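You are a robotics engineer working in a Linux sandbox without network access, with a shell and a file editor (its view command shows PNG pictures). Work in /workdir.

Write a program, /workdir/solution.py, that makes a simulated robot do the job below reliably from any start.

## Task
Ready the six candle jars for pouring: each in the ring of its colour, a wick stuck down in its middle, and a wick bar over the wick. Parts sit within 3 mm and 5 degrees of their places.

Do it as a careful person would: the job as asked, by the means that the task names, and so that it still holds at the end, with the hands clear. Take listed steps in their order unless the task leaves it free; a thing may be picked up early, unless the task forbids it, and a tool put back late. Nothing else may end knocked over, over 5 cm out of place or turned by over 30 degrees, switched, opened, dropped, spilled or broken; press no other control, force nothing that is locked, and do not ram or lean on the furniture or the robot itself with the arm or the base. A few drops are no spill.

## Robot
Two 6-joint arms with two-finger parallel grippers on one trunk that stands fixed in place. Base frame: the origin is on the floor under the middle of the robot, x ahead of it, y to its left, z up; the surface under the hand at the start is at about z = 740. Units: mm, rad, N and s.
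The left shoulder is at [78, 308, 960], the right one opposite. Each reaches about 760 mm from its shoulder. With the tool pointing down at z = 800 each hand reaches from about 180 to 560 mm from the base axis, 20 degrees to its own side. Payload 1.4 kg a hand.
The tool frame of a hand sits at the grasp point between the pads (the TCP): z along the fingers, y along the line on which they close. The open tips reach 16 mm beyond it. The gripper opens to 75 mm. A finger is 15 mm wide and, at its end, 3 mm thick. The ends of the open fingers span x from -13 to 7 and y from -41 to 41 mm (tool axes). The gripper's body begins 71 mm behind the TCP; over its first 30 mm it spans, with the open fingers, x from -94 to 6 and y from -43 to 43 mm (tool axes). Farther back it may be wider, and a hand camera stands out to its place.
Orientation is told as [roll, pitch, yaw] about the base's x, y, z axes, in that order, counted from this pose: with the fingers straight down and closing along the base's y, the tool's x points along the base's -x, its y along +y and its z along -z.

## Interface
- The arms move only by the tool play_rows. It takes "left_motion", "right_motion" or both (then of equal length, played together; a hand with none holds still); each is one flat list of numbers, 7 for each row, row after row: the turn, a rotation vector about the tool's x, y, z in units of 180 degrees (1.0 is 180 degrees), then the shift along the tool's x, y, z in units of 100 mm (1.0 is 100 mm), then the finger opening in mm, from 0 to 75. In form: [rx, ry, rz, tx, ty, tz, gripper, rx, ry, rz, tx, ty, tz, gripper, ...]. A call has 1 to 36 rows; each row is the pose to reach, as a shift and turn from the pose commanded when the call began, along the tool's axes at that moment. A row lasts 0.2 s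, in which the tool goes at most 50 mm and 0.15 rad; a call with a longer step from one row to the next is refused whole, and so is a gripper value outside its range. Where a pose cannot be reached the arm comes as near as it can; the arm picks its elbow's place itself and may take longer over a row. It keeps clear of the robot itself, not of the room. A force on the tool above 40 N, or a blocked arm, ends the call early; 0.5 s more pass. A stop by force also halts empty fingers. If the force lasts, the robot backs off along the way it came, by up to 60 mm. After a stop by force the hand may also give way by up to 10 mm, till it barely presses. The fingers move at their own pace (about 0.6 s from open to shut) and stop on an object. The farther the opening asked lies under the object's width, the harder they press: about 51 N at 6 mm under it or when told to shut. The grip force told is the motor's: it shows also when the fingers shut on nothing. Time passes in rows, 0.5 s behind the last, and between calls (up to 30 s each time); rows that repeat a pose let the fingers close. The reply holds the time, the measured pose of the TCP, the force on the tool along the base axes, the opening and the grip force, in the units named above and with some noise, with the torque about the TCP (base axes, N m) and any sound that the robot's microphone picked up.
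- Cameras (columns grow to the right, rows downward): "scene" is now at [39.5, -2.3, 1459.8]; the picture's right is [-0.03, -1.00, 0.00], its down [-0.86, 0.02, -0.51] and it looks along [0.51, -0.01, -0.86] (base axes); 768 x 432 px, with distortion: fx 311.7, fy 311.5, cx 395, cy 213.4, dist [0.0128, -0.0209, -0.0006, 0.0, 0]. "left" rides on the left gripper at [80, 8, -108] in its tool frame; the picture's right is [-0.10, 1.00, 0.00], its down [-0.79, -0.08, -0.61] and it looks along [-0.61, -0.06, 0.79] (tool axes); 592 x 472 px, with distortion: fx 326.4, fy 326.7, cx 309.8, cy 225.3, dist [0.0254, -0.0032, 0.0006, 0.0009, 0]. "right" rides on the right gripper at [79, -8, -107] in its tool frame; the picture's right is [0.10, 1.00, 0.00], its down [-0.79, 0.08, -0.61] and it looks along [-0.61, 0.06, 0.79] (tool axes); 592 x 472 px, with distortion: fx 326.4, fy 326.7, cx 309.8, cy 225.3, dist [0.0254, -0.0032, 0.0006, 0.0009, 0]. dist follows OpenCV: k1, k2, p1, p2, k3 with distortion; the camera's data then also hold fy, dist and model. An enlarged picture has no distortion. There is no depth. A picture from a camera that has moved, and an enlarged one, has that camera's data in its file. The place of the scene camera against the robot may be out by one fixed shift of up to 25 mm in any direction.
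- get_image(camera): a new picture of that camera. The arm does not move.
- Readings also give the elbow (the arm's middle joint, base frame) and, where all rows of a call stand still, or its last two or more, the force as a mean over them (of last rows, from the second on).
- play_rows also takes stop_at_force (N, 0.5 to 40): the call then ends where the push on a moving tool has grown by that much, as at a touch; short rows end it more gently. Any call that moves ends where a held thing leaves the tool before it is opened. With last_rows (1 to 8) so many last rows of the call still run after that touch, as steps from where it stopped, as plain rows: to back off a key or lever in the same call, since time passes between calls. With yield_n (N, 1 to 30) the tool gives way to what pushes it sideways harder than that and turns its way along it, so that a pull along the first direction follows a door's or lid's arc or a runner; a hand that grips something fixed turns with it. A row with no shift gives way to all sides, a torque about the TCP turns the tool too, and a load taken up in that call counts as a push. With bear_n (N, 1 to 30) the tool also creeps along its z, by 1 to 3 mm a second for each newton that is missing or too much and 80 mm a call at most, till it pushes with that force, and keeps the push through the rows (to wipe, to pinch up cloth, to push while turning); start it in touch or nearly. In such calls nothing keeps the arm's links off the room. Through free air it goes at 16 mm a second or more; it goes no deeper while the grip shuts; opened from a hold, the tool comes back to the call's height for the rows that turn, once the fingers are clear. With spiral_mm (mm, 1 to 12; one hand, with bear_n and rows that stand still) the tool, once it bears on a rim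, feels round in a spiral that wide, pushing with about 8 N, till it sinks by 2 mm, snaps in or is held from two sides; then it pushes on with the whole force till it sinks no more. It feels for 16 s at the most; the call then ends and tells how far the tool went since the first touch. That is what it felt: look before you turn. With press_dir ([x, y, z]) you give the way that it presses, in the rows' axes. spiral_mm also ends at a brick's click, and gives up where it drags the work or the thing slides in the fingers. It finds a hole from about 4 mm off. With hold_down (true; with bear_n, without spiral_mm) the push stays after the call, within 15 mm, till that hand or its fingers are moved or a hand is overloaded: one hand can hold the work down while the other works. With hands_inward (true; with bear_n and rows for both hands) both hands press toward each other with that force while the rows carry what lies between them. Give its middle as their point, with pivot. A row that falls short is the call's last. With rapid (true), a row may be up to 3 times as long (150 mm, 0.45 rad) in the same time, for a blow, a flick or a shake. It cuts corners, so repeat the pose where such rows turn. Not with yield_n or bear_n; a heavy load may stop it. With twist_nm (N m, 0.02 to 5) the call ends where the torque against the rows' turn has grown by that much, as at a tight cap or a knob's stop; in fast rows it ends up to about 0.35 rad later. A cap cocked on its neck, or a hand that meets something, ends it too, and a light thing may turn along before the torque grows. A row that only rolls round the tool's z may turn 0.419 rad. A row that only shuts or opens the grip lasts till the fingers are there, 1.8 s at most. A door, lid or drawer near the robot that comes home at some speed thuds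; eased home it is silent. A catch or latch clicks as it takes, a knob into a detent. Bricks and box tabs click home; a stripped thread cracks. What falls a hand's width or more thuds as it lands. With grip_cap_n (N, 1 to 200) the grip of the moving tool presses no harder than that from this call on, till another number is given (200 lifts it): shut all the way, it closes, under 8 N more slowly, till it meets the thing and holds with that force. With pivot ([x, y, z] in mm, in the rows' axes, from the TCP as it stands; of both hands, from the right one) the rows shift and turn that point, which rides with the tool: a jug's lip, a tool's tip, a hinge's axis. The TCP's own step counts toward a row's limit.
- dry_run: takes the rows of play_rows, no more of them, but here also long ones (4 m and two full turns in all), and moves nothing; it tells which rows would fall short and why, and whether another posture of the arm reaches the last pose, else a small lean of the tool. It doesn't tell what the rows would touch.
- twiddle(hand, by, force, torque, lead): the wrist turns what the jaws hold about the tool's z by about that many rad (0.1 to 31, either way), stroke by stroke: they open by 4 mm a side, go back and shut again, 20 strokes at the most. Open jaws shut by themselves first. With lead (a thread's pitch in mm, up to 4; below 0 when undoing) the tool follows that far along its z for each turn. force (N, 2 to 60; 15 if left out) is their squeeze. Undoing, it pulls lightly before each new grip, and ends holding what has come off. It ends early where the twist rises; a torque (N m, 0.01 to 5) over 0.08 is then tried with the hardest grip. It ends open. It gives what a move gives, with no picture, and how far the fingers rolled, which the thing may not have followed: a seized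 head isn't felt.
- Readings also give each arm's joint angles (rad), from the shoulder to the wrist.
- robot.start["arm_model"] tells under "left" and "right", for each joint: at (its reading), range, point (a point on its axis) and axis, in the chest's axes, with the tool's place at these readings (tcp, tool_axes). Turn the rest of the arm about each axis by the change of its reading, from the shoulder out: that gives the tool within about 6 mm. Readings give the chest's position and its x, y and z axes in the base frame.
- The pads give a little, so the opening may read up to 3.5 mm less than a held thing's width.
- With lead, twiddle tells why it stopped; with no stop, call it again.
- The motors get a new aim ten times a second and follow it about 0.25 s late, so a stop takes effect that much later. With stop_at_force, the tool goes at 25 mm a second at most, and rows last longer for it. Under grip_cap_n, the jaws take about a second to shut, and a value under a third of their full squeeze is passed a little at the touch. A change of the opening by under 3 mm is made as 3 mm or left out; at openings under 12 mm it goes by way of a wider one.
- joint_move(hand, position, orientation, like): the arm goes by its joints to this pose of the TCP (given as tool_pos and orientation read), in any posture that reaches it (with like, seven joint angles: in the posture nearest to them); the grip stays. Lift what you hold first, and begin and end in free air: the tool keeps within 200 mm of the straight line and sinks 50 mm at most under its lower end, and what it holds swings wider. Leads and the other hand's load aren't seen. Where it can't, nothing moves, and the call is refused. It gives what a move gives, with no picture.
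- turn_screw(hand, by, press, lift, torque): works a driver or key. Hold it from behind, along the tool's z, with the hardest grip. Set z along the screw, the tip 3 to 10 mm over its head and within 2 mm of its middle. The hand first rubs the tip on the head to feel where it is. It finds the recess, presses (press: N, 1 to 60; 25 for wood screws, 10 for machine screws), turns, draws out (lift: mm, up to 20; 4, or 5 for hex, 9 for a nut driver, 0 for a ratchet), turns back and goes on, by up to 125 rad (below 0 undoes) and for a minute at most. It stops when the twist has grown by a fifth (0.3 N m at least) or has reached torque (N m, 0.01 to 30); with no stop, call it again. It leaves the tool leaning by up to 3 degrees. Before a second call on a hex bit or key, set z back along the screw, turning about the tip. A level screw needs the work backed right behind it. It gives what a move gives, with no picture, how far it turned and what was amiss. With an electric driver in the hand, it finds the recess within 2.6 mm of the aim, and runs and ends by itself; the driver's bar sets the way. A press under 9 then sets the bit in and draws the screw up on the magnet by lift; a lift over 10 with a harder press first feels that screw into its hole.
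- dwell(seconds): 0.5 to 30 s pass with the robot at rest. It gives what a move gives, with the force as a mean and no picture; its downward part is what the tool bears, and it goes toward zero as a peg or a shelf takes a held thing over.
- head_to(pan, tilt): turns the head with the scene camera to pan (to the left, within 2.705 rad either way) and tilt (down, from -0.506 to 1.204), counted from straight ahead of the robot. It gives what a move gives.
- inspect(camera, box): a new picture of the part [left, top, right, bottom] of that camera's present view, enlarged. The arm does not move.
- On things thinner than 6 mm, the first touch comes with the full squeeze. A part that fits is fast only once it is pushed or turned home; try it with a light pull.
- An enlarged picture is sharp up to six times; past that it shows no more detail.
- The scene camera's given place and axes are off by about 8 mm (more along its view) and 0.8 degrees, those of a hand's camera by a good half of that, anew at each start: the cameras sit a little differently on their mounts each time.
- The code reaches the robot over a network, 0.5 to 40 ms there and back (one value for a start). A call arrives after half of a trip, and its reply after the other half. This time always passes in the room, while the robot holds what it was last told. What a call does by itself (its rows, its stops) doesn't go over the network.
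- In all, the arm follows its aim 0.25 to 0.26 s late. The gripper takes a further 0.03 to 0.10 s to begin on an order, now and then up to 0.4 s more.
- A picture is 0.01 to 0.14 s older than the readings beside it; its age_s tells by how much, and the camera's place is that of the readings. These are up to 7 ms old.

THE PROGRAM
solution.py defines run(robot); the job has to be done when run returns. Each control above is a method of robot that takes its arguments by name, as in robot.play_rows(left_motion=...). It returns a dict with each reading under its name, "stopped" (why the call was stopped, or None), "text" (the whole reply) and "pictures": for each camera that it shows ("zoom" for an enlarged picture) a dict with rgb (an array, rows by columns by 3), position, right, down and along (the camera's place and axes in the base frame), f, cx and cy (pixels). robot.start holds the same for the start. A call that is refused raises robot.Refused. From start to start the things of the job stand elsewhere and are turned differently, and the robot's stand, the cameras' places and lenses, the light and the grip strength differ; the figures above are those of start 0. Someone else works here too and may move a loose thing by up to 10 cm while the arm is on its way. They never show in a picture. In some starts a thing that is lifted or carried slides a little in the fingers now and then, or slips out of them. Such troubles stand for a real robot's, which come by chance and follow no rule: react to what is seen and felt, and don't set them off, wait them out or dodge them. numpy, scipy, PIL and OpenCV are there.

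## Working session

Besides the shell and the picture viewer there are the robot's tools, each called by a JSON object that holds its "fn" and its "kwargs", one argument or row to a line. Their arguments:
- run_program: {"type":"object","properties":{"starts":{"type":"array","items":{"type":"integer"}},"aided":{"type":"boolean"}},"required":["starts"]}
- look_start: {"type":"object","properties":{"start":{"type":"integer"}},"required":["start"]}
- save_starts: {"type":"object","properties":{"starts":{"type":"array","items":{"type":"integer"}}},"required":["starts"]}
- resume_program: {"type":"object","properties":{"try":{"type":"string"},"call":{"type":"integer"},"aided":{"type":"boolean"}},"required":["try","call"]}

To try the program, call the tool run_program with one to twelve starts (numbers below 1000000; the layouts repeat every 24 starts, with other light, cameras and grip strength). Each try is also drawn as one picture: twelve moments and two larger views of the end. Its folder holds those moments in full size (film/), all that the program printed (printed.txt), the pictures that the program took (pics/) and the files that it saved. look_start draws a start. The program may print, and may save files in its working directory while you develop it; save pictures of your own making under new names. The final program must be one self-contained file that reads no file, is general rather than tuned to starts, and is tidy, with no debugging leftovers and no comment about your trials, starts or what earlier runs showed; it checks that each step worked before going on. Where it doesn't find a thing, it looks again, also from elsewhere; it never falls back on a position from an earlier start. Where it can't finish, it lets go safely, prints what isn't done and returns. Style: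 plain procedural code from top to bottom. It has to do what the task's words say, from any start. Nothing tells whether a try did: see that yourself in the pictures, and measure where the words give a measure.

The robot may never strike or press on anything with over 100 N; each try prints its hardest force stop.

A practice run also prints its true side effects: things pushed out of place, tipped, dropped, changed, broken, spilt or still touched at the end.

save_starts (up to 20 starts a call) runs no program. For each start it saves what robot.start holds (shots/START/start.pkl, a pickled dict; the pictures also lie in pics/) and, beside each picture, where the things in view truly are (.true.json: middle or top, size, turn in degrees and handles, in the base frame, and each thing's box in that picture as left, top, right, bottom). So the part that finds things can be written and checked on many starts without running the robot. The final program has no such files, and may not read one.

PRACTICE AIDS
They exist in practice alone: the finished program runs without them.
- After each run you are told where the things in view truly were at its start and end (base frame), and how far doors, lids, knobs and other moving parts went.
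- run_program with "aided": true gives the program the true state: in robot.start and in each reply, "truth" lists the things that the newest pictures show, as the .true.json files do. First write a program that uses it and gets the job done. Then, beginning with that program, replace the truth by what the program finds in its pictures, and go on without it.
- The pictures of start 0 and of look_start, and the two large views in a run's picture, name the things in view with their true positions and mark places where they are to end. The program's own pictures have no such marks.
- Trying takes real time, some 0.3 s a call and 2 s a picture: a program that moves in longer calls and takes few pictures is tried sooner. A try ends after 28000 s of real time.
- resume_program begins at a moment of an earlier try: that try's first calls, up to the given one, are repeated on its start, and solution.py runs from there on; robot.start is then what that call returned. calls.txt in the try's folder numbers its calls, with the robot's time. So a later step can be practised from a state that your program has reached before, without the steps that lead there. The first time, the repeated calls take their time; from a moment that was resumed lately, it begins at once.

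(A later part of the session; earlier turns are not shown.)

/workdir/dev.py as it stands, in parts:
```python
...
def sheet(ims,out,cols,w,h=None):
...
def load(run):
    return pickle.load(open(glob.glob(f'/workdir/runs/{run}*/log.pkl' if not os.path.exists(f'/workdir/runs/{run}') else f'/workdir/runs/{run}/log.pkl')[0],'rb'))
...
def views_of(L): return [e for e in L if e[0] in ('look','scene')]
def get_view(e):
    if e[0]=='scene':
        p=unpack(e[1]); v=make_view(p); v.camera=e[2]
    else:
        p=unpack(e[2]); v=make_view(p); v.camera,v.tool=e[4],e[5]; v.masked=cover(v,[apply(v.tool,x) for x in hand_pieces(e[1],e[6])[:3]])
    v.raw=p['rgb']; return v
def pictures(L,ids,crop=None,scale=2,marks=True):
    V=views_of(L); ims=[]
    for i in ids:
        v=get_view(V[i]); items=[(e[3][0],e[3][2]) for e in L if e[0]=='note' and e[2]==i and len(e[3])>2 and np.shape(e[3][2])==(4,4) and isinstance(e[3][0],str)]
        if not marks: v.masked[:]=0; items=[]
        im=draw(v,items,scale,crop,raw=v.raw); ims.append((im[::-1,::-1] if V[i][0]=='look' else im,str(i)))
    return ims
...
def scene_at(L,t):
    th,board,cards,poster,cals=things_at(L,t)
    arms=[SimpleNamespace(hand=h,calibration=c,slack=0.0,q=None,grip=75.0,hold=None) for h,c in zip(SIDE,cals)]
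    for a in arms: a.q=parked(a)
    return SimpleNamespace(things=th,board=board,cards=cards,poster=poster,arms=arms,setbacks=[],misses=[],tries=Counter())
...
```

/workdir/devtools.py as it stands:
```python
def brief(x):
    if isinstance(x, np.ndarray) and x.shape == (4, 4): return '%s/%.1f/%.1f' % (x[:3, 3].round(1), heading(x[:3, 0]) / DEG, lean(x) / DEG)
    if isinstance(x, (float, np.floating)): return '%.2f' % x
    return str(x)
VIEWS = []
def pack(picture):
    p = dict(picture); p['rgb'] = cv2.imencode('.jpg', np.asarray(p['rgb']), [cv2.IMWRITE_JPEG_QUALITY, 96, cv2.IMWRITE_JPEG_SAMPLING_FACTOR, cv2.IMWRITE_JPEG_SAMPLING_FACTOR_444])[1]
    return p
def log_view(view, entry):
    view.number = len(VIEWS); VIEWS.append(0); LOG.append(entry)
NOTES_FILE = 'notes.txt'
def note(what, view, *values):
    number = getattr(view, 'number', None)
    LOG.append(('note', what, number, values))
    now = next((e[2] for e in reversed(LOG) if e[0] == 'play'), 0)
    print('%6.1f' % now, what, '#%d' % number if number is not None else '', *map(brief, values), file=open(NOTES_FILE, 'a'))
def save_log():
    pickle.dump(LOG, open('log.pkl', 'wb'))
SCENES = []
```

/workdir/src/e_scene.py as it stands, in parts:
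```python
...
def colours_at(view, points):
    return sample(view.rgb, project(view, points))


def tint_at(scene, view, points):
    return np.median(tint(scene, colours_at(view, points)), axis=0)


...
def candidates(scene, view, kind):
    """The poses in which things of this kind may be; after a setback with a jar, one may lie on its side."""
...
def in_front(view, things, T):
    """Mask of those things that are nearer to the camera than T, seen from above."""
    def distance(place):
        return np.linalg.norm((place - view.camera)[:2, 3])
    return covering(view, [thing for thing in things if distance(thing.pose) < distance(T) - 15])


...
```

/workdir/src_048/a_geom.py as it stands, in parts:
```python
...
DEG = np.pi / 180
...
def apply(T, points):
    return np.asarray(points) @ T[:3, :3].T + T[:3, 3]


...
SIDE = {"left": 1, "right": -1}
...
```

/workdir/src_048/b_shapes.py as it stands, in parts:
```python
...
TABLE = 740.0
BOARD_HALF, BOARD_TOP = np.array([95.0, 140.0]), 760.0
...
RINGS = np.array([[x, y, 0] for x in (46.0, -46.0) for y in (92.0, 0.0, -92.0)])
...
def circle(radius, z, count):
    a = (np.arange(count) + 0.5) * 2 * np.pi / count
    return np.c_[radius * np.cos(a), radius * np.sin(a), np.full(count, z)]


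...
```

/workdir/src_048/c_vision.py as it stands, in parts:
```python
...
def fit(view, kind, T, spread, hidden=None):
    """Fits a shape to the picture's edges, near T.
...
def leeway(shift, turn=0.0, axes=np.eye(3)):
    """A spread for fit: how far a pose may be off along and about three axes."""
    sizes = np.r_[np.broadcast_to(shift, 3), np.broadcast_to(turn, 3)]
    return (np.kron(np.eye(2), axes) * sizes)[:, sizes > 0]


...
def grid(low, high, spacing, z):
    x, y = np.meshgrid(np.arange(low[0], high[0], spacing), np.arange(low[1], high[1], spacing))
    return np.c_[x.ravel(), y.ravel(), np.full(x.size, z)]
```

```bash
cd /workdir && python3 - <<'E'
import pickle,numpy as np
rows=[r for r in pickle.load(open('rows048.pkl','rb')) if r['p']]
for r in sorted(rows,key=lambda r:(r['var'][0],np.linalg.norm(r['p'][4][:2]))):
    ring,F,f0,felt,drift,roll,miss,off,plunge,tilt,bend,dq1,dq2,bias=r['p']
    print('%2s r%d %s w%d %s f%4.1f d%5.2f %5.2f %5.2f ro%5.2f pl%4.1f %4.1f t%2.0f b%2.0f'%(r['run'],ring,'%.0f%d%d'%r['var'],r['was'],'S' if r['res'] else '.',felt,*drift,roll,np.hypot(*plunge[:2]),plunge[2],tilt,bend))
E
```

```text
 8 r4 312 w1 S f 3.9 d-0.03 -0.06 -0.11 ro 0.10 pl 3.1 -4.1 t25 b72
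 4 r0 312 w0 S f 5.8 d-0.01 -0.13 -0.05 ro-0.27 pl 0.1  0.8 t40 b44
 6 r3 312 w0 S f 5.2 d-0.13 -0.23 -0.11 ro-0.01 pl 0.9 -0.3 t25 b44
10 r4 312 w0 S f 4.2 d 0.24 -0.24 -0.24 ro 0.08 pl 0.1  0.9 t25 b73
 5 r1 312 w0 . f 5.2 d 0.54  0.31  0.41 ro 0.08 pl 0.9 -1.8 t33 b50
 2 r4 312 w0 . f 3.8 d-0.80 -0.12  0.09 ro 0.02 pl 2.0 -2.1 t25 b74
19 r0 312 w0 . f 5.1 d 0.85  0.19 -0.21 ro 0.34 pl 0.3  1.2 t25 b44
 1 r0 312 w1 . f 3.8 d-1.35 -0.29  0.10 ro-0.17 pl 1.1  1.0 t25 b46
 7 r2 514 w1 . f 6.4 d 0.02  0.00 -0.08 ro 0.16 pl 1.9 -0.9 t25 b67
 6 r3 502 w1 S f 4.3 d 0.09 -0.01 -0.10 ro-0.07 pl 1.8 -2.4 t25 b45
 2 r4 514 w1 . f 6.1 d-0.03 -0.09 -0.54 ro-0.11 pl 2.6 -1.0 t25 b74
10 r4 502 w1 . f 3.4 d 0.06 -0.13 -0.05 ro 0.14 pl 0.3  0.0 t25 b73
 8 r4 514 w1 S f 7.0 d-0.16 -0.07  0.27 ro 0.18 pl 0.6 -1.7 t25 b71
 6 r3 512 w0 S f 6.7 d 0.17 -0.03  0.04 ro-0.11 pl 2.5 -4.6 t25 b46
19 r0 502 w1 S f 3.6 d-0.18 -0.00  0.09 ro 0.08 pl 3.0 -1.6 t25 b43
 6 r3 514 w0 S f 6.8 d 0.18 -0.06 -0.03 ro-0.13 pl 2.4 -4.3 t25 b46
 6 r3 504 w0 S f 4.5 d 0.01 -0.24 -0.08 ro-0.18 pl 2.7 -3.0 t25 b46
10 r4 514 w1 S f 7.4 d 0.22 -0.10 -0.18 ro-0.08 pl 3.0 -2.4 t25 b73
 1 r0 514 w0 S f 4.9 d 0.15  0.20 -0.41 ro 0.06 pl 2.8 -1.1 t25 b47
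 5 r1 502 w0 S f 2.3 d 0.18  0.18 -0.09 ro-0.07 pl 2.0 -0.7 t33 b50
 5 r1 504 w0 S f 4.8 d 0.19 -0.18  0.16 ro 0.07 pl 4.6 -5.9 t33 b51
 4 r0 502 w0 S f 5.0 d-0.02  0.32 -0.14 ro-0.05 pl 4.2 -3.3 t40 b45
19 r0 504 w0 S f 4.4 d-0.34 -0.13  0.44 ro-0.02 pl 4.3 -4.6 t25 b44
 8 r4 504 w0 . f 4.3 d 0.19 -0.35  0.24 ro 0.09 pl 1.4 -2.2 t25 b72
 8 r4 512 w1 S f 8.2 d 0.49  0.04 -0.13 ro 0.05 pl 0.1 -0.1 t25 b72
10 r4 512 w1 S f 5.9 d 0.36  0.34 -0.01 ro 0.02 pl 1.3 -0.5 t25 b73
 8 r4 502 w1 S f 4.6 d 0.43  0.27  0.55 ro 0.03 pl 0.6 -3.3 t25 b71
19 r0 514 w0 . f 5.4 d-0.35  0.39 -0.21 ro 0.12 pl 0.6 -3.0 t25 b45
 2 r4 512 w0 . f11.4 d 0.46 -0.25 -0.27 ro-0.03 pl 1.6 -5.1 t25 b73
 5 r1 512 w0 . f 5.3 d-0.29  0.52 -0.08 ro-0.04 pl 2.2 -1.3 t33 b50
19 r0 512 w0 . f 6.7 d-0.55  0.25 -0.06 ro 0.02 pl 2.9 -5.1 t25 b44
 4 r0 512 w1 S f 7.1 d-0.57  0.19 -0.19 ro 0.10 pl 2.4 -0.2 t40 b45
 5 r1 514 w1 . f 6.7 d-0.45  0.51 -0.25 ro-0.05 pl 3.1 -4.9 t33 b50
 7 r2 504 w0 . f 3.8 d-0.80 -0.13 -0.30 ro 0.16 pl 3.0 -2.1 t25 b66
10 r4 504 w1 . f 4.1 d-0.91 -0.12 -0.13 ro 0.13 pl 3.4 -4.3 t25 b73
 2 r4 504 w1 . f 0.8 d-0.93 -0.39 -0.43 ro-0.11 pl 2.8 -3.5 t25 b73
 4 r0 504 w1 . f 3.2 d-0.98  0.51 -0.12 ro 0.14 pl 4.0 -6.0 t40 b45
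 2 r4 502 w0 . f 3.7 d-0.71 -0.94 -0.17 ro 0.05 pl 0.9 -1.1 t25 b74
 4 r0 514 w0 . f 5.5 d-0.38 -1.14 -0.13 ro-0.03 pl 3.5 -3.4 t40 b44
10 r4 612 w1 S f 8.7 d-0.17 -0.08  0.27 ro 0.02 pl 1.9 -0.2 t25 b74
 6 r3 612 w1 S f 9.6 d-0.09 -0.20 -0.24 ro 0.17 pl 5.3 -5.7 t25 b46
 5 r1 612 w0 . f 7.4 d-0.21  0.34 -0.07 ro 0.11 pl 4.7 -9.4 t33 b50
 2 r4 612 w0 S f 9.5 d-0.44  0.14  0.26 ro 0.03 pl 2.0 -3.2 t25 b74
 8 r4 612 w1 S f10.1 d-0.02 -0.46  0.11 ro-0.14 pl 1.5 -2.3 t25 b71
 4 r0 612 w0 S f 7.5 d-0.40  0.42  0.00 ro-0.06 pl 0.9 -0.4 t40 b44
19 r0 612 w0 . f 9.2 d-1.23 -0.21 -0.41 ro-0.10 pl 1.0  0.5 t25 b45
 1 r0 804 w0 S f 6.2 d 0.04  0.06 -0.30 ro-0.01 pl 5.4 -8.1 t25 b46
19 r0 814 w0 S f 9.0 d 0.03  0.09  0.33 ro 0.17 pl 5.2 -9.2 t25 b45
 4 r0 812 w1 S f10.2 d 0.12  0.02 -0.06 ro-0.01 pl 3.2 -3.7 t40 b46
19 r0 804 w0 S f 6.5 d-0.07  0.11  0.04 ro 0.11 pl 2.0  0.7 t25 b44
10 r4 814 w0 S f 9.5 d 0.01 -0.14 -0.11 ro 0.02 pl 3.2 -3.1 t25 b73
 8 r4 802 w0 S f 8.4 d 0.13  0.11  0.20 ro 0.03 pl 0.5 -2.0 t25 b71
 6 r3 804 w1 S f 6.9 d 0.14  0.10 -0.18 ro 0.15 pl 4.3 -5.2 t25 b44
 8 r4 804 w1 S f 6.8 d-0.09  0.18  0.32 ro-0.03 pl 3.6 -7.8 t25 b72
 3 r0 804 w0 S f 8.0 d-0.26  0.01 -0.02 ro 0.13 pl 5.5 -8.2 t25 b40
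 8 r4 814 w1 S f 8.9 d 0.29 -0.04  0.02 ro 0.13 pl 6.4 -10.6 t25 b72
 6 r3 812 w1 S f10.1 d 0.06  0.32  0.01 ro 0.14 pl 3.2 -8.3 t25 b46
19 r0 812 w0 S f 7.6 d-0.32 -0.06 -0.35 ro 0.03 pl 0.4 -1.2 t25 b45
 6 r3 802 w1 S f 7.6 d-0.33 -0.03 -0.32 ro 0.07 pl 0.9  0.4 t25 b45
 2 r4 802 w1 S f 7.2 d-0.37  0.11 -0.26 ro 0.10 pl 3.4 -4.2 t25 b74
 8 r4 812 w0 S f 9.0 d 0.42 -0.15  0.24 ro-0.01 pl 4.4 -11.1 t25 b71
 7 r2 812 w0 S f 9.1 d-0.09  0.45 -0.29 ro-0.18 pl 2.8 -2.5 t25 b67
 2 r4 814 w0 S f11.2 d-0.45 -0.08 -0.37 ro 0.02 pl 5.3 -8.2 t25 b74
10 r4 804 w0 . f 6.6 d-0.01  0.53  0.23 ro 0.05 pl 2.4 -1.1 t25 b73
 5 r1 812 w0 S f 9.6 d 0.52 -0.13 -0.22 ro-0.04 pl 4.2 -4.1 t33 b50
10 r4 812 w0 S f10.1 d-0.48 -0.26 -0.02 ro-0.36 pl 7.7 -10.1 t25 b73
 2 r4 804 w0 . f 3.7 d-0.55 -0.06 -0.50 ro 0.08 pl 4.1 -2.6 t25 b74
 4 r0 802 w1 . f 7.8 d 0.10 -0.55  0.40 ro-0.33 pl 2.6 -5.3 t40 b45
 2 r4 812 w0 . f 7.0 d-0.30 -0.54  0.00 ro-0.00 pl 3.1 -3.9 t25 b74
 6 r3 814 w1 S f 9.6 d 0.33 -0.53  0.42 ro-0.09 pl 6.2 -13.8 t25 b46
 5 r1 802 w1 S f 7.4 d 0.63 -0.00  0.51 ro-0.00 pl 1.8 -0.3 t33 b49
 5 r1 804 w1 S f 7.9 d-0.23  0.59  0.20 ro-0.07 pl 2.4 -2.8 t33 b51
 4 r0 804 w0 S f 6.3 d 0.67 -0.28 -0.16 ro-0.35 pl 4.3 -9.4 t40 b45
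10 r4 802 w1 S f 6.7 d 0.72 -0.19 -0.20 ro 0.04 pl 3.1 -0.8 t25 b73
 1 r0 812 w1 S f 9.9 d-0.53  0.60 -0.16 ro 0.11 pl 4.3 -2.5 t25 b46
 5 r1 814 w1 . f 8.3 d 1.34  0.27  0.26 ro-0.04 pl 4.8 -9.6 t33 b49
19 r0 802 w1 S f 7.1 d 1.40 -0.21 -0.05 ro-0.15 pl 1.9 -1.8 t25 b46
```

```bash
cd /workdir && cat t70.py t71.py | cut -c1-260
```

```text
from dev import *
rows=[]
for f in sorted(glob.glob('runs/049_start*/log.pkl')):
    L=pickle.load(open(f,'rb')); looks=[]; t=0; bars=set(); R=None
    for i,e in enumerate(L):
        if e[0]=='play': t=e[2]
        if e[0]=='things':
            th,board=pickle.loads(e[1])[:2]; bars={x.ring for x in th if x.kind=='bar' and x.ring is not None}; R=apply(board,RINGS)
        if e[0]=='look': looks.append(e)
        if e[0]=='note' and e[1]=='PRESSED':
            v=e[3]; nxt=next(x for x in L[i:] if x[0]=='look')
            def w(look):
                c=[x for x in look[7] or [] if x['name']=='tabbed wick' and np.linalg.norm(x['centre'][:2]-R[v[0],:2])<38 and x['centre'][2]>795]
                return np.r_[c[0]['centre'],c[0]['tilt'],c[0]['yaw']] if c else np.full(5,np.nan)
            T=looks[-1][5]; h=rz(-heading(-T[:3,0]))
            rows.append(dict(run=f.split('/')[1],t=t,ring=v[0],bar=v[0] in bars,f0=v[2],felt=v[3],drift=v[4],roll=v[5],miss=v[6],off=h@v[7],after=h@v[8],tilt=v[9],bend=v[10],dq1=v[11],dq2=v[12],plunge=v[13],w=[w(x) for x in looks[-3:]+[nxt]],h=h,hand=looks[-1]
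pickle.dump(rows,open('rows049.pkl','wb')); print(len(rows))
from dev import *
rows=pickle.load(open('rows049.pkl','rb'))
for bar in (0,1):
  for tl in (5,25,33,40):
    r=[x for x in rows if x['bar']==bar and abs(x['tilt']-tl)<3.5]
    if len(r)<4: continue
    d=np.array([x['drift'] for x in r]); mv=np.array([x['h'][:2,:2]@(x['w'][3]-x['w'][0])[:2] for x in r]); m1=np.array([x['h'][:2,:2]@(x['w'][2]-x['w'][1])[:2] for x in r]); af=np.array([x['after'] for x in r])
    print('bar',bar,'tilt',tl,'n',len(r),'drift',d.mean(0),d.std(0),'ok %.2f'%np.mean(np.linalg.norm(d[:,:2],axis=1)<.4),'shift',np.nanmean(mv,0),np.nanstd(mv,0),'in press',np.nanmean(m1,0),np.nanstd(m1,0),'after',af.mean(0),af.std(0),'felt %.1f'%np.mean([x['f
```

```bash
cd /workdir && python3 t71.py; cat > t72.py <<'E'
from dev import *
rows=pickle.load(open('rows049.pkl','rb'))
print(rows[0].keys())
for tl in (5,25,33,40):
    r=[x for x in rows if abs(x['tilt']-tl)<3.5 and np.abs(x['drift']).max()<3]
    d=np.array([x['drift'] for x in r]); q1=np.array([x['dq1'] for x in r]); q2=np.array([x['dq2'] for x in r])
    print('tilt',tl,len(r),'dq1 sd',q1.std(0).round(1),'dq2 mean',q2.mean(0).round(1),'sd',q2.std(0).round(1))
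    for k in (0,1):
        A=np.c_[q1+q2,np.ones(len(r))]; c=np.linalg.lstsq(A,d[:,k],rcond=None)[0]
        print('   axis',k,'sd %.2f res %.2f'%(d[:,k].std(),(A@c-d[:,k]).std()),c.round(2))
    # repeatability within visit
    a=[(x['drift'],y['drift']) for x,y in zip(r,r[1:]) if x['run']==y['run'] and x['ring']==y['ring'] and y['t']-x['t']<30]
    a=np.array(a); print('   successive corr',[round(np.corrcoef(a[:,0,k],a[:,1,k])[0,1],2) for k in (0,1)],len(a))
E
python3 t72.py
```

```text
bar 0 tilt 5 n 58 drift [ 0.28  0.03 -0.23] [0.59 0.53 0.39] ok 0.28 shift [0.04 0.02] [0.61 0.58] in press [0.04 0.02] [0.61 0.58] after [-1.31 -0.01 -1.83] [1.25 0.47 2.7 ] felt 9.1 tilted 0.02
bar 0 tilt 25 n 86 drift [-0.2   0.08  0.01] [0.65 0.42 0.34] ok 0.45 shift [-0.42  0.13] [0.89 0.55] in press [-0.38  0.08] [0.73 0.54] after [-3.35  0.06 -3.27] [2.06 0.81 3.73] felt 9.4 tilted 0.01
bar 0 tilt 33 n 36 drift [-0.11 -0.06 -0.03] [0.48 0.36 0.24] ok 0.50 shift [-0.13  0.11] [0.38 0.53] in press [-0.14  0.11] [0.37 0.5 ] after [-4.34 -0.07 -6.43] [2.26 0.49 5.08] felt 9.4 tilted 0.0
bar 0 tilt 40 n 11 drift [ 0.02 -0.06  0.05] [0.46 0.24 0.29] ok 0.55 shift [-0.29 -0.12] [0.51 0.68] in press [-0.13 -0.12] [0.56 0.68] after [-5.59 -0.32 -9.54] [2.31 1.02 5.96] felt 9.5 tilted 0.0
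bar 1 tilt 5 n 43 drift [ 0.28  0.08 -0.44] [0.38 0.48 0.29] ok 0.30 shift [0.13 0.  ] [0.62 0.53] in press [0.17 0.04] [0.55 0.57] after [-1.16  0.04 -1.  ] [1.3  0.73 2.42] felt 9.4 tilted 0.0
bar 1 tilt 25 n 121 drift [ 0.08 -0.03 -0.35] [0.75 0.4  0.56] ok 0.33 shift [-0.2   0.03] [0.62 0.61] in press [-0.22  0.01] [0.54 0.57] after [-3.38 -0.14 -3.21] [1.97 0.77 2.97] felt 9.3 tilted 0.05
bar 1 tilt 33 n 42 drift [ 0.2   0.01 -0.45] [0.55 0.34 0.35] ok 0.38 shift [-0.33  0.09] [0.53 0.56] in press [-0.33  0.09] [0.53 0.56] after [-3.31 -0.08 -3.3 ] [1.65 0.67 3.02] felt 9.0 tilted 0.0
bar 1 tilt 40 n 29 drift [ 0.   -0.04 -0.46] [0.64 0.43 0.5 ] ok 0.24 shift [-0.23 -0.09] [0.55 0.47] in press [-0.27 -0.02] [0.46 0.58] after [-3.03 -0.28 -3.67] [1.48 0.54 2.46] felt 9.3 tilted 0.21
dict_keys(['run', 't', 'ring', 'bar', 'f0', 'felt', 'drift', 'roll', 'miss', 'off', 'after', 'tilt', 'bend', 'dq1', 'dq2', 'plunge', 'w', 'h', 'hand'])
tilt 5 101 dq1 sd [0.6 0.6 1.6 2.1 0.8 0.4] dq2 mean [ 0.3  2.6  3.1 -3.3  1.  -0.1] sd [1.  2.6 4.  3.4 2.5 0.6]
   axis 0 sd 0.51 res 0.29 [ 0.02 -0.05 -0.2  -0.22  0.02  0.    0.18]
   axis 1 sd 0.51 res 0.50 [ 0.03  0.01  0.05  0.03 -0.01  0.   -0.  ]
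   successive corr [np.float64(0.28), np.float64(0.06)] 70
tilt 25 207 dq1 sd [0.7 0.5 1.1 2.2 1.1 0.5] dq2 mean [ 0.1  3.5  2.8  1.4  0.3 -0. ] sd [1.1 2.7 3.2 3.1 2.6 1.4]
   axis 0 sd 0.73 res 0.48 [ 0.01 -0.05 -0.21 -0.21 -0.01 -0.01  0.93]
   axis 1 sd 0.41 res 0.40 [ 0.03 -0.    0.    0.02 -0.01  0.02  0.  ]
   successive corr [np.float64(0.2), np.float64(0.3)] 124
tilt 33 78 dq1 sd [0.6 0.4 0.8 1.9 1.  0.6] dq2 mean [-0.1  3.1  3.2  1.7  0.7  0.1] sd [0.9 2.4 3.5 3.6 2.5 1.5]
   axis 0 sd 0.54 res 0.39 [-0.03 -0.06 -0.18 -0.18  0.02  0.04  1.07]
   axis 1 sd 0.35 res 0.33 [ 0.02 -0.02 -0.04 -0.01  0.04  0.08  0.13]
   successive corr [np.float64(0.12), np.float64(0.39)] 38
tilt 40 40 dq1 sd [0.7 0.3 0.8 1.7 0.9 0.6] dq2 mean [-0.   2.   4.6  2.   0.8 -0.2] sd [1.1 2.7 3.1 3.3 1.9 1.6]
   axis 0 sd 0.60 res 0.48 [ 0.02 -0.16 -0.22 -0.1  -0.07 -0.08  1.55]
   axis 1 sd 0.39 res 0.36 [ 0.06  0.03  0.02  0.01  0.    0.07 -0.23]
   successive corr [np.float64(-0.17), np.float64(0.22)] 26
```

```bash
cd /workdir && cat > t73.py <<'E'
from dev import *
rows=pickle.load(open('rows049.pkl','rb'))
for i,x in enumerate(rows):
    p=rows[i-1]; x['n']=p['n']+1 if i and p['run']==x['run'] and p['ring']==x['ring'] and x['t']-p['t']<30 else 0
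r=[x for x in rows if np.abs(x['drift']).max()<3 and np.isfinite(x['w'][1]).all() and np.isfinite(x['w'][2]).all()]
d=np.array([x['drift'] for x in r]); m=np.array([x['h'][:2,:2]@(x['w'][2]-x['w'][1])[:2] for x in r])
F={'roll':[x['roll'] for x in r],'offy':[x['off'][1] for x in r],'offx':[x['off'][0] for x in r],'offz':[x['off'][2] for x in r],'hand':[SIDE[x['hand']] for x in r],'f0':[x['f0'] for x in r],'felt':[x['felt'] for x in r],'wy':m[:,1],'wx':m[:,0],'aftery':[x['after'][1] for x in r],'afterx':[x['after'][0] for x in r],'dz':d[:,2]}
for k,v in F.items(): print('%7s sd %.2f corr x %.2f y %.2f'%(k,np.std(v),np.corrcoef(v,d[:,0])[0,1],np.corrcoef(v,d[:,1])[0,1]))
for n in range(5):
    k=[x['n']==n for x in r]; print(n,sum(k),d[k].mean(0),d[k].std(0),'ok.5 %.2f'%np.mean(np.linalg.norm(d[k,:2],axis=1)<.5),'shift',m[k].mean(0),m[k].std(0))
print(np.histogram(d[:,1],np.arange(-1.2,1.3,.15))[0]); print(np.histogram(d[:,0],np.arange(-1.8,1.9,.2))[0])
E
python3 t73.py
```

```text
   roll sd 0.12 corr x -0.12 y -0.06
   offy sd 0.39 corr x 0.06 y -0.08
   offx sd 1.00 corr x 0.02 y -0.00
   offz sd 1.83 corr x -0.08 y 0.04
   hand sd 0.99 corr x 0.03 y -0.08
     f0 sd 0.59 corr x 0.15 y -0.05
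   felt sd 0.95 corr x 0.06 y 0.09
     wy sd 0.56 corr x 0.01 y -0.15
     wx sd 0.60 corr x 0.49 y -0.03
 aftery sd 0.66 corr x -0.05 y 0.16
 afterx sd 2.10 corr x 0.08 y -0.00
     dz sd 0.42 corr x -0.09 y -0.08
0 137 [ 0.09  0.05 -0.2 ] [0.57 0.33 0.42] ok.5 0.55 shift [-0.15  0.08] [0.52 0.62]
1 81 [ 0.12  0.06 -0.17] [0.61 0.4  0.41] ok.5 0.53 shift [-0.07 -0.06] [0.52 0.53]
2 53 [-0.   -0.03 -0.37] [0.62 0.31 0.44] ok.5 0.60 shift [-0.28 -0.01] [0.6  0.47]
3 29 [-0.06 -0.08 -0.4 ] [0.59 0.46 0.3 ] ok.5 0.41 shift [-0.3   0.25] [0.72 0.44]
4 20 [-0.03 -0.09 -0.47] [0.68 0.45 0.38] ok.5 0.35 shift [-0.35 -0.05] [0.84 0.52]
[ 2  3  3  6 12 29 30 62 62 52 28 18  4  6  3  3]
[ 5  3  4  5 13 10 13 29 65 51 45 31 16 16 12  3  2  1]
```

```bash
cd /workdir && cat dev.py; python3 summ.py 049_start16 600 1000 | cut -c1-170
```

```text
import glob,json,pickle,time,sys,os
def source(): return ''.join(open(f).read() for f in sorted(glob.glob('/workdir/src/[a-z]_*.py')))
exec(compile(source(),'sol','exec'))
np.set_printoptions(precision=2,suppress=True,linewidth=190)
def loadpic(path):
    p=json.load(open(path+'.json')); p['rgb']=cv2.imread(path+'.png')[:,:,::-1].copy(); return p
def draw(view,items,scale=2,crop=None,raw=None):
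    im=(view.rgb if raw is None else raw).clip(0,255).astype(np.uint8)[:,:,::-1].copy()
    im[view.masked>0]=im[view.masked>0]//2+np.uint8([60,0,0])
    im=cv2.resize(im,None,fx=scale,fy=scale,interpolation=cv2.INTER_CUBIC); allp=[]
    for it in items:
        kind,T=it[:2]; hid=view.masked if len(it)<3 or it[2] is None else view.masked|it[2]
        l,t=visible_outline(view,kind,T,hid)
        if not len(l): continue
        px,n=image_outline(view,apply(T,l),t@T[:3,:3].T); o=edge_offsets(view,px,n,1.5); allp.append(px)
        for p,k in zip((px+.5)*scale-.5,o): cv2.circle(im,tuple(int(v*16) for v in p),20,(0,255,0) if abs(k)<1 else (0,0,255),-1,cv2.LINE_AA,4)
    if crop and allp:
        a=np.vstack(allp); lo=np.maximum(0,(a.min(0)-crop)*scale).astype(int); hi=((a.max(0)+crop)*scale).astype(int); im=im[lo[1]:hi[1],lo[0]:hi[0]]
    return im
def sheet(ims,out,cols,w,h=None):
    h=h or int(w*.8); cells=[]
    for im in ims:
        lab=None
        if isinstance(im,tuple): im,lab=im
        s=min(w/im.shape[1],h/im.shape[0]); m=cv2.resize(im,None,fx=s,fy=s,interpolation=cv2.INTER_AREA)[:h,:w]
        c=np.zeros((h,w,3),np.uint8); c[:m.shape[0],:m.shape[1]]=m
        if lab: cv2.putText(c,lab,(3,14),0,.5,(0,0,0),3); cv2.putText(c,lab,(3,14),0,.5,(0,255,255),1)
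        cells.append(c)
    while len(cells)%cols: cells.append(np.zeros((h,w,3),np.uint8))
    cv2.imwrite(out,np.vstack([np.hstack(cells[i:i+cols]) for i in range(0,len(cells),cols)]))
LOG=[]
def truth(start):
    T={}
    for k in (start%24,start%24+24):
        for f in glob.glob(f'/workdir/shots/{k}/pics/*.true.json'):
            for t in json.load(open(f))['things']: T[(t['name'],tuple(t['centre']))]=t
    return list(T.values())

exec(open('/workdir/devtools.py').read())
NOTES_FILE='/dev/null'
def load(run):
    return pickle.load(open(glob.glob(f'/workdir/runs/{run}*/log.pkl' if not os.path.exists(f'/workdir/runs/{run}') else f'/workdir/runs/{run}/log.pkl')[0],'rb'))
def unpack(p):
    return dict(p,rgb=cv2.imdecode(p['rgb'],1))
def views_of(L): return [e for e in L if e[0] in ('look','scene')]
def get_view(e):
    if e[0]=='scene':
        p=unpack(e[1]); v=make_view(p); v.camera=e[2]
    else:
        p=unpack(e[2]); v=make_view(p); v.camera,v.tool=e[4],e[5]; v.masked=cover(v,[apply(v.tool,x) for x in hand_pieces(e[1],e[6])[:3]])
    v.raw=p['rgb']; return v
def pictures(L,ids,crop=None,scale=2,marks=True):
    V=views_of(L); ims=[]
    for i in ids:
        v=get_view(V[i]); items=[(e[3][0],e[3][2]) for e in L if e[0]=='note' and e[2]==i and len(e[3])>2 and np.shape(e[3][2])==(4,4) and isinstance(e[3][0],str)]
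        if not marks: v.masked[:]=0; items=[]
        im=draw(v,items,scale,crop,raw=v.raw); ims.append((im[::-1,::-1] if V[i][0]=='look' else im,str(i)))
    return ims
def show(run,ids,cols=3,w=520,h=None,crop=None,out='v/a.png',**k):
    sheet(pictures(load(run),ids,crop,**k),out,cols,w,h)

def things_at(L,t):
    now=0; best=None
    for e in L:
        if e[0]=='play': now=e[2]
        if e[0]=='things' and now<=t+0.5: best=e
    return pickle.loads(best[1])
def scene_at(L,t):
    th,board,cards,poster,cals=things_at(L,t)
    arms=[SimpleNamespace(hand=h,calibration=c,slack=0.0,q=None,grip=75.0,hold=None) for h,c in zip(SIDE,cals)]
    for a in arms: a.q=parked(a)
    return SimpleNamespace(things=th,board=board,cards=cards,poster=poster,arms=arms,setbacks=[],misses=[],tries=Counter())
def list_things(L,t,kind=None):
    for x in things_at(L,t)[0]:
        if kind in (None,x.kind): print(x.kind,brief(x.pose),x.ring,x.good,'m%.1f s%.2f'%(x.merit,getattr(x,'support',0)))
def truth_track(L,name,near,r=150):
    now=0; last=None
    for e in L:
        if e[0]=='play': now=e[2]
        if e[0]=='look' and e[7]:
            for t in e[7]:
                if name in t['name'] and t.get('tilt',0)>3: print(now,t['centre'],t['tilt'])
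def first_scene(k):
    s=scene_at([('things',pickle.load(open('/workdir/firsts.pkl','rb'))[k])],1e9); s.poster=[list(s.poster[0])]; s.poster[0][0]=s.board[0,3]+305; s.poster[0][4]=220; return s
def fill(s,kinds=KINDS[:2]):
    s.things=[t for t in s.things if t.kind not in kinds]
    for kind in kinds:
        for r in range(6):
            t=make_thing(kind,seat(s,kind,r),r); t.good=True; s.things.append(t)
== 049_start16
 622 046 wick(442,-239)>2 r c1 t25 #139-142  1.19
 668 036 wick(596,-90)>2 r c4 t25 #146-149  0.19
 711 036 wick(390,-269)>3 r c2 t33 #153-156  0.25
 747 026 wick(470,-291)>4 r c1 t25 #160-163  0.93
 790 016 wick(500,-3)>4 l c2 t15 #167-170  0.32
 824 016 wick(418,-320)>5 r c0 t5 #174-177  0.23
 880 press 0 t25 b53 #184-190  (10N d1.06 p4) (8N d0.33 p5) wick0.18
 911 press 1 t32 b51 #191-194  (10N d0.12 p5) wick0.21
 937 press 2 t25 b46 #195-201  (9N d0.79 p4) (8N d0.18 p2) wick0.13
 973 press 3 t4 b49 #202-209  (8N d1.78 p4) (9N d2.15 p1) (8N d0.05 p1) wick0.31 !the wick is not seen in its jar
```

```bash
cd /workdir && python3 summ.py 049_start16 1300 1500 | cut -c1-150; python3 - <<'E'
from dev import *
L=load('049_start16'); V=views_of(L)
ids=[i for i,e in enumerate(V) if e[0]=='scene']
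print(len(V),ids[-12:])
ims=[]
for i in (184,185,202,len(V)-12,len(V)-11):
    v=get_view(V[i]); ims.append((v.raw[::-1,::-1,::-1] if V[i][0]=='look' else v.raw[...,::-1],str(i)))
v=get_view(V[ids[-3]]); ims.append((v.raw[...,::-1],'scene')); print(v.raw.shape,v.focal)
sheet(ims,'v/a.png',3,592,472)
E
```

```text
== 049_start16
1313 press 0 t25 b53 #268-268  (9N d0.38 p5) wick0.10
1320 006 bar(407,231)>0 l c6 t40 #272-275  0.19
1366 005 bar(593,-384)>1 r c12 t41 #279-282  0.25
1410 004 bar(637,-243)>2 r c7 t33 #286-289  0.29
1453 003 bar(656,-173)>3 r c6 t33 #293-296  0.46
1494 002 doubt wick 3 #300-300  0.52
459 [417, 418, 419, 424, 425, 426, 443, 444, 445, 456, 457, 458]
(435, 768, 3) [1693.3 1693.3]
```

View /workdir/v/a.png

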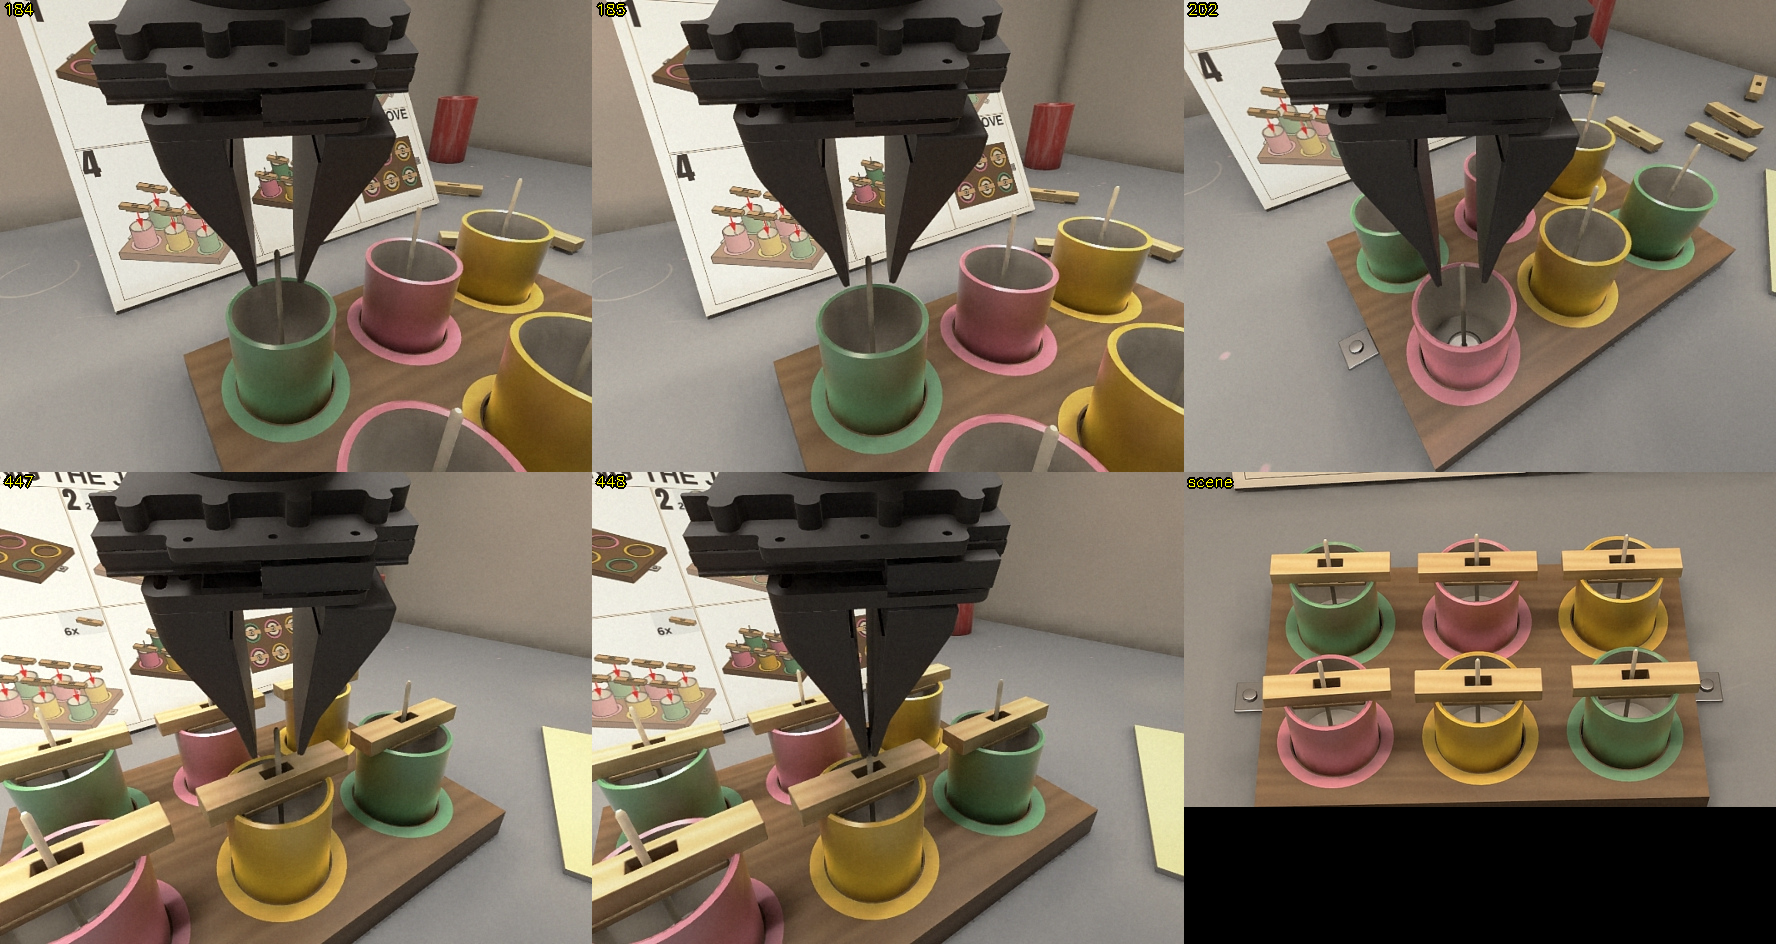

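```bash
cd /workdir && python3 summ.py 049_start14 0 760 | cut -c1-150; python3 summ.py 049_start14 | grep -n "search\|!" | cut -c1-150 | tail -12; cat exp24.py | head -40
```

```text
== 049_start14
 147 566 jar(691,34)>(310,-110) l c26 t56 #52-52 
 197 566 jar(475,257)>0 l c1 t25 #56-59  0.04
 239 466 jar(597,292)>1 l c4 t40 #63-66  0.19
 282 366 jar(359,72)>2 r c1 t25 #70-73  0.17
 324 266 jar(542,417)>3 l c0 t15 #77-80  0.16
 365 166 jar(311,-110)>4 r c0 t15 #84-87  0.18
 406 search jar #91-113 
 535 066 bar(682,-129)>pinch r c8 t46 #114-114 
 555 search jar #118-132 
 662 066 wick(368,-221)>0 l c4 t40 #133-136  0.38
 708 056 wick(442,-332)>1 r c3 t33 #140-143  0.18
 750 046 wick(434,-272)>2 r c1 t25 #147-150  0.19
8: 406 search jar #91-113 
10: 555 search jar #118-132 
plain_run = run
def final_truth(robot, scene):
    found = {}
    for ring in RINGS[[0, 2, 3, 5]]:
        pixels = project(scene.overview, apply(scene.board, block((40, 40), 0, 85) + ring))
        box = [int(v) for v in (*pixels.min(0), *pixels.max(0))]
        for t in robot.inspect(camera="scene", box=box).get("truth") or []:
            found[t["name"], tuple(t["centre"])] = t
    return list(found.values())
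def run(robot):
    cv2.setNumThreads(1)
    try:
        plain_run(robot)
    except Exception:
        import traceback; print(traceback.format_exc()[-700:])
    try:
        LOG.append(("start truth", robot.start.get("truth")))
        if robot.start.get("truth"):
            LOG.append(("end truth", final_truth(robot, SCENES[0])))
    finally:
        save_log()
plain_round = one_round
def one_round(scene):
    if scene.tries["drops"] >= 2:
        return plain_round(scene)
    scene.tries["drops"] += 1
    rng = np.random.default_rng(int(abs(scene.board[1, 3]) * 100) + scene.tries["drops"])
    for arm in scene.arms: park(scene, arm)
    survey(scene)
    jars = [t for t in of_kind(scene, "jar") if not is_lying(t.pose) and 300 < t.pose[0, 3] < 690 and t.pose[1, 3] > scene.board[1, 3] + 200]
    jars.sort(key=lambda t: -plan_distances(obstacles(scene, t), t.pose[None, :3, 3]).min())
    if not jars: return True
    jar = jars[0]; stance = cheapest(ways_to_take(scene, jar).values()); arm = stance.arm
    take(scene, jar, stance); rise(arm, 30)
    for _ in range(50):
        a = rng.uniform(0, 2 * np.pi)
        T = nudged(tool_pose(arm), np.r_[0, 0, 0, 58 * DEG * np.array([np.cos(a), np.sin(a), 0])])
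        if stance_cost(arm, T, 40, (75.0,), obstacles(scene, jar)) < 30: break
    else: T = tool_pose(arm)
    slide(arm, T); let_go(arm, 75, 45.0)
```

```bash
cd /workdir && tail -n +41 exp24.py; python3 - <<'E'
from dev import *
L=load('049_start14'); V=views_of(L)
print([ (t['name'],t['centre'],t['tilt'],t['yaw']) for t in [e for e in L if e[0]=='end truth'][0][1] if t['tilt']>5])
sheet(pictures(L,[89,91,92,93],marks=False),'v/a.png',2,768,435)
E
grep -a "confirm" runs/049_start14/notes.txt | grep -a jar | sed -n '7,16p' | cut -c1-200
```

```text
    note("DROPPED", None, jar.pose, a / DEG)
    scene.tries["setback", "jar"] += 1
    return True
[('candle jar', [357.0, 542.0, 768.0], 89, 139.0)]
 116.4 confirm #47 jar [401.2 551.6 740. ]/0.0/0.0 [400.7 550.9 740. ]/0.0/0.0 0.89 0.74
```

View /workdir/v/a.png

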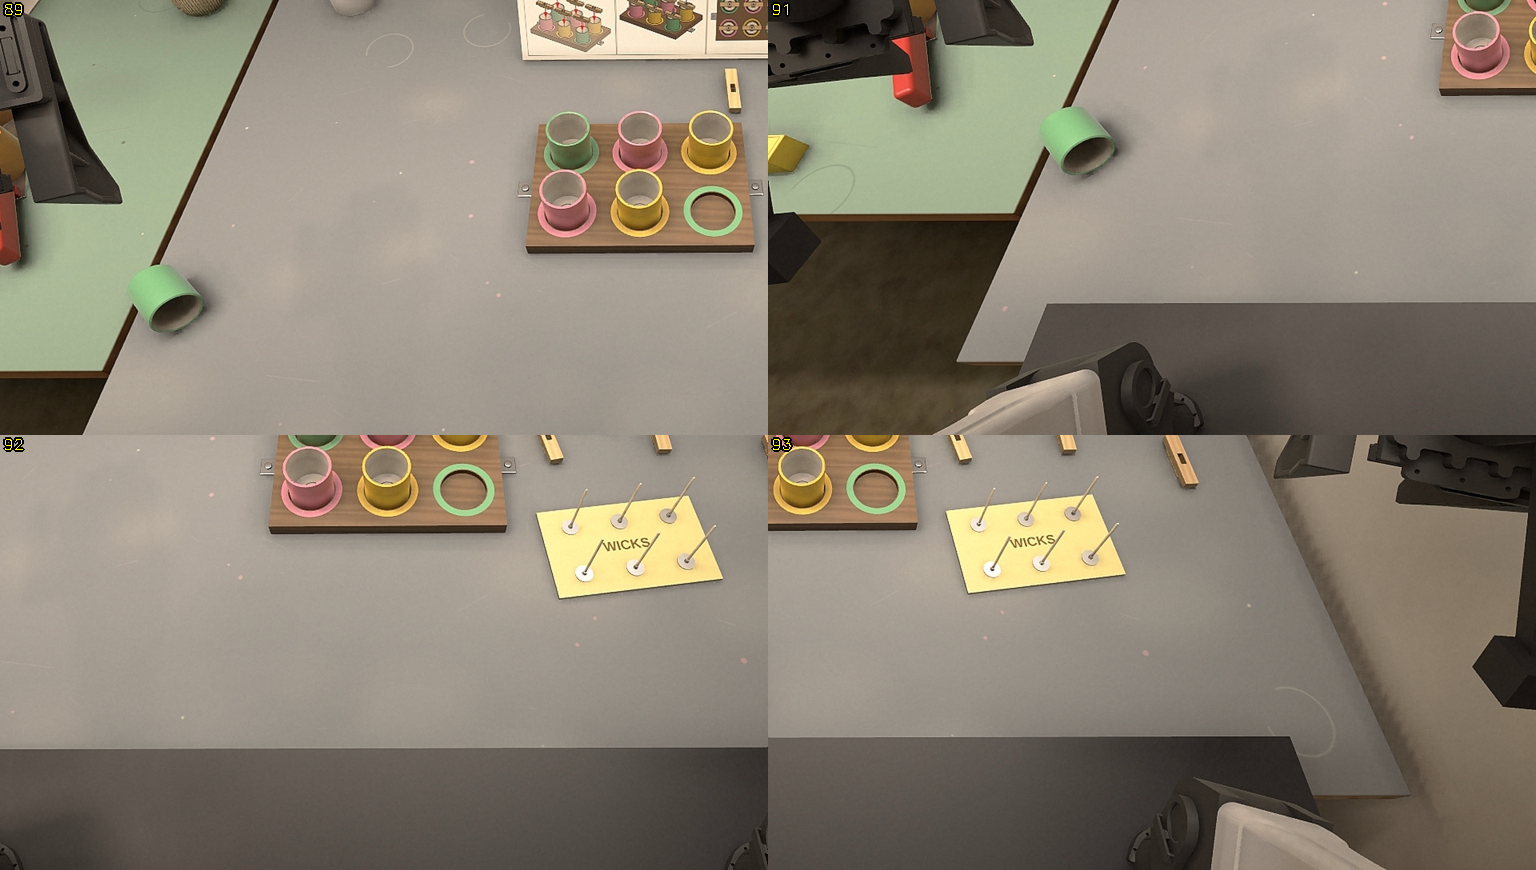

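```bash
cd /workdir && grep -a "DROPPED\|SETBACK" runs/049_start14/notes.txt | head -4 | cut -c1-200; python3 - <<'E'
from dev import *
L=load('049_start14'); V=views_of(L); s=scene_at(L,406); v=get_view(V[89])
s.grey=np.median(colours_at(v,apply(s.board, grid((-280, -400), (200, 400), 10.0, TABLE - BOARD_TOP))[-900:]),axis=0); s.ring_tints=np.array([tint_at(s,get_view(V[88]),apply(s.board,circle(33,0,24)+r)) for r in RINGS])
s.tries['setback','jar']=1
for i in (89,91):
    v=get_view(V[i])
    for T in candidates(s,v,'jar')[-6:]:
        hidden = in_front(v, s.things, T)
        seen = fit(v, 'jar', T, leeway((3, 3, 0), (0, 0, 4 * DEG)), hidden)
        print(i,brief(T),brief(seen.pose),'%.2f'%seen.support,seen.count)
E
```

```text
 112.9 DROPPED  [409.8 521.2 741. ]/0.0/0.0 358.75
 144.2 DROPPED  [402.9 552.9 741.4]/0.0/0.0 336.34
89 [369.  575.  766.9]/-40.0/89.1 [369.7 577.1 766.9]/-39.8/89.1 0.61 152
89 [330.  530.  766.9]/140.0/89.1 [331.5 531.7 766.9]/139.0/89.1 0.49 97
89 [387.  557.  766.9]/-60.0/89.1 [384.9 559.3 766.9]/-58.0/89.1 0.34 152
89 [330.4 529.  766.9]/140.0/89.1 [331.5 531.7 766.9]/139.0/89.1 0.49 97
89 [368.6 576.  766.9]/-40.0/89.1 [369.7 577.  766.9]/-39.9/89.1 0.60 152
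89 [335.  527.  766.9]/120.0/89.1 [334.  530.1 766.9]/128.7/89.1 0.33 97
91 [369.  578.  766.9]/-40.0/89.1 [369.7 577.1 766.9]/-40.0/89.1 0.63 152
91 [330.  530.  766.9]/140.0/89.1 [331.1 531.9 766.9]/138.8/89.1 0.53 97
91 [387.  557.  766.9]/-60.0/89.1 [384.8 558.1 766.9]/-57.0/89.1 0.32 152
91 [330.4 532.  766.9]/140.0/89.1 [331.1 532.  766.9]/138.7/89.1 0.53 97
91 [368.6 576.  766.9]/-40.0/89.1 [369.6 577.  766.9]/-40.0/89.1 0.63 152
91 [335.  527.  766.9]/120.0/89.1 [335.3 527.4 766.9]/124.0/89.1 0.35 98
```

```bash
cd /workdir && python3 summ.py 049_start0 0 760 | cut -c1-170; grep -a "DROPPED" runs/049_start0/notes.txt | cut -c1-100
```

```text
== 049_start0
 151 666 jar(241,507)>(290,-230) l c10 t56 #53-53 
 196 666 jar(579,331)>(290,230) l c0 t39 #57-57 
 229 666 bar(672,-319)>pinch r c4 t40 #61-61 
 249 666 jar(283,230)>0 r c2 t33 #65-68  0.13
 289 566 jar(288,-230)>1 r c2 t25 #72-76  !the jar does not go into its ring
 352 566 jar(313,155)>1 r c1 t25 #80-80  !the jar is not where it was
 368 566 jar(312,155)>1 r c1 t25 #85-85  !the jar is not where it was
 391 566 jar(312,155)>1 r c1 t25 #90-90  !the jar is not where it was
 414 466 jar(517,206)>1 l c6 t46 #94-97  0.32
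 459 366 jar(308,-115)>2 r c1 t15 #101-104  0.29
 503 266 jar(404,74)>4 r c0 t15 #108-111  0.52
 548 166 jar(480,-115)>4 r c0 t5 #115-118  0.48
 591 166 jar(478,-115)>4 r c0 t5 #122-125  0.27
 631 166 jar(686,164)>5 l c5 t46 #129-132  0.22
 677 search jar #136-145 
 730 066 wick(408,-443)>0 r c3 t33 #146-149  0.27
 114.5 DROPPED  [350.2 396.8 740.8]/0.0/0.0 318.81
 147.7 DROPPED  [578.2 337.5 741.2]/0.0/0.0 268.08
```

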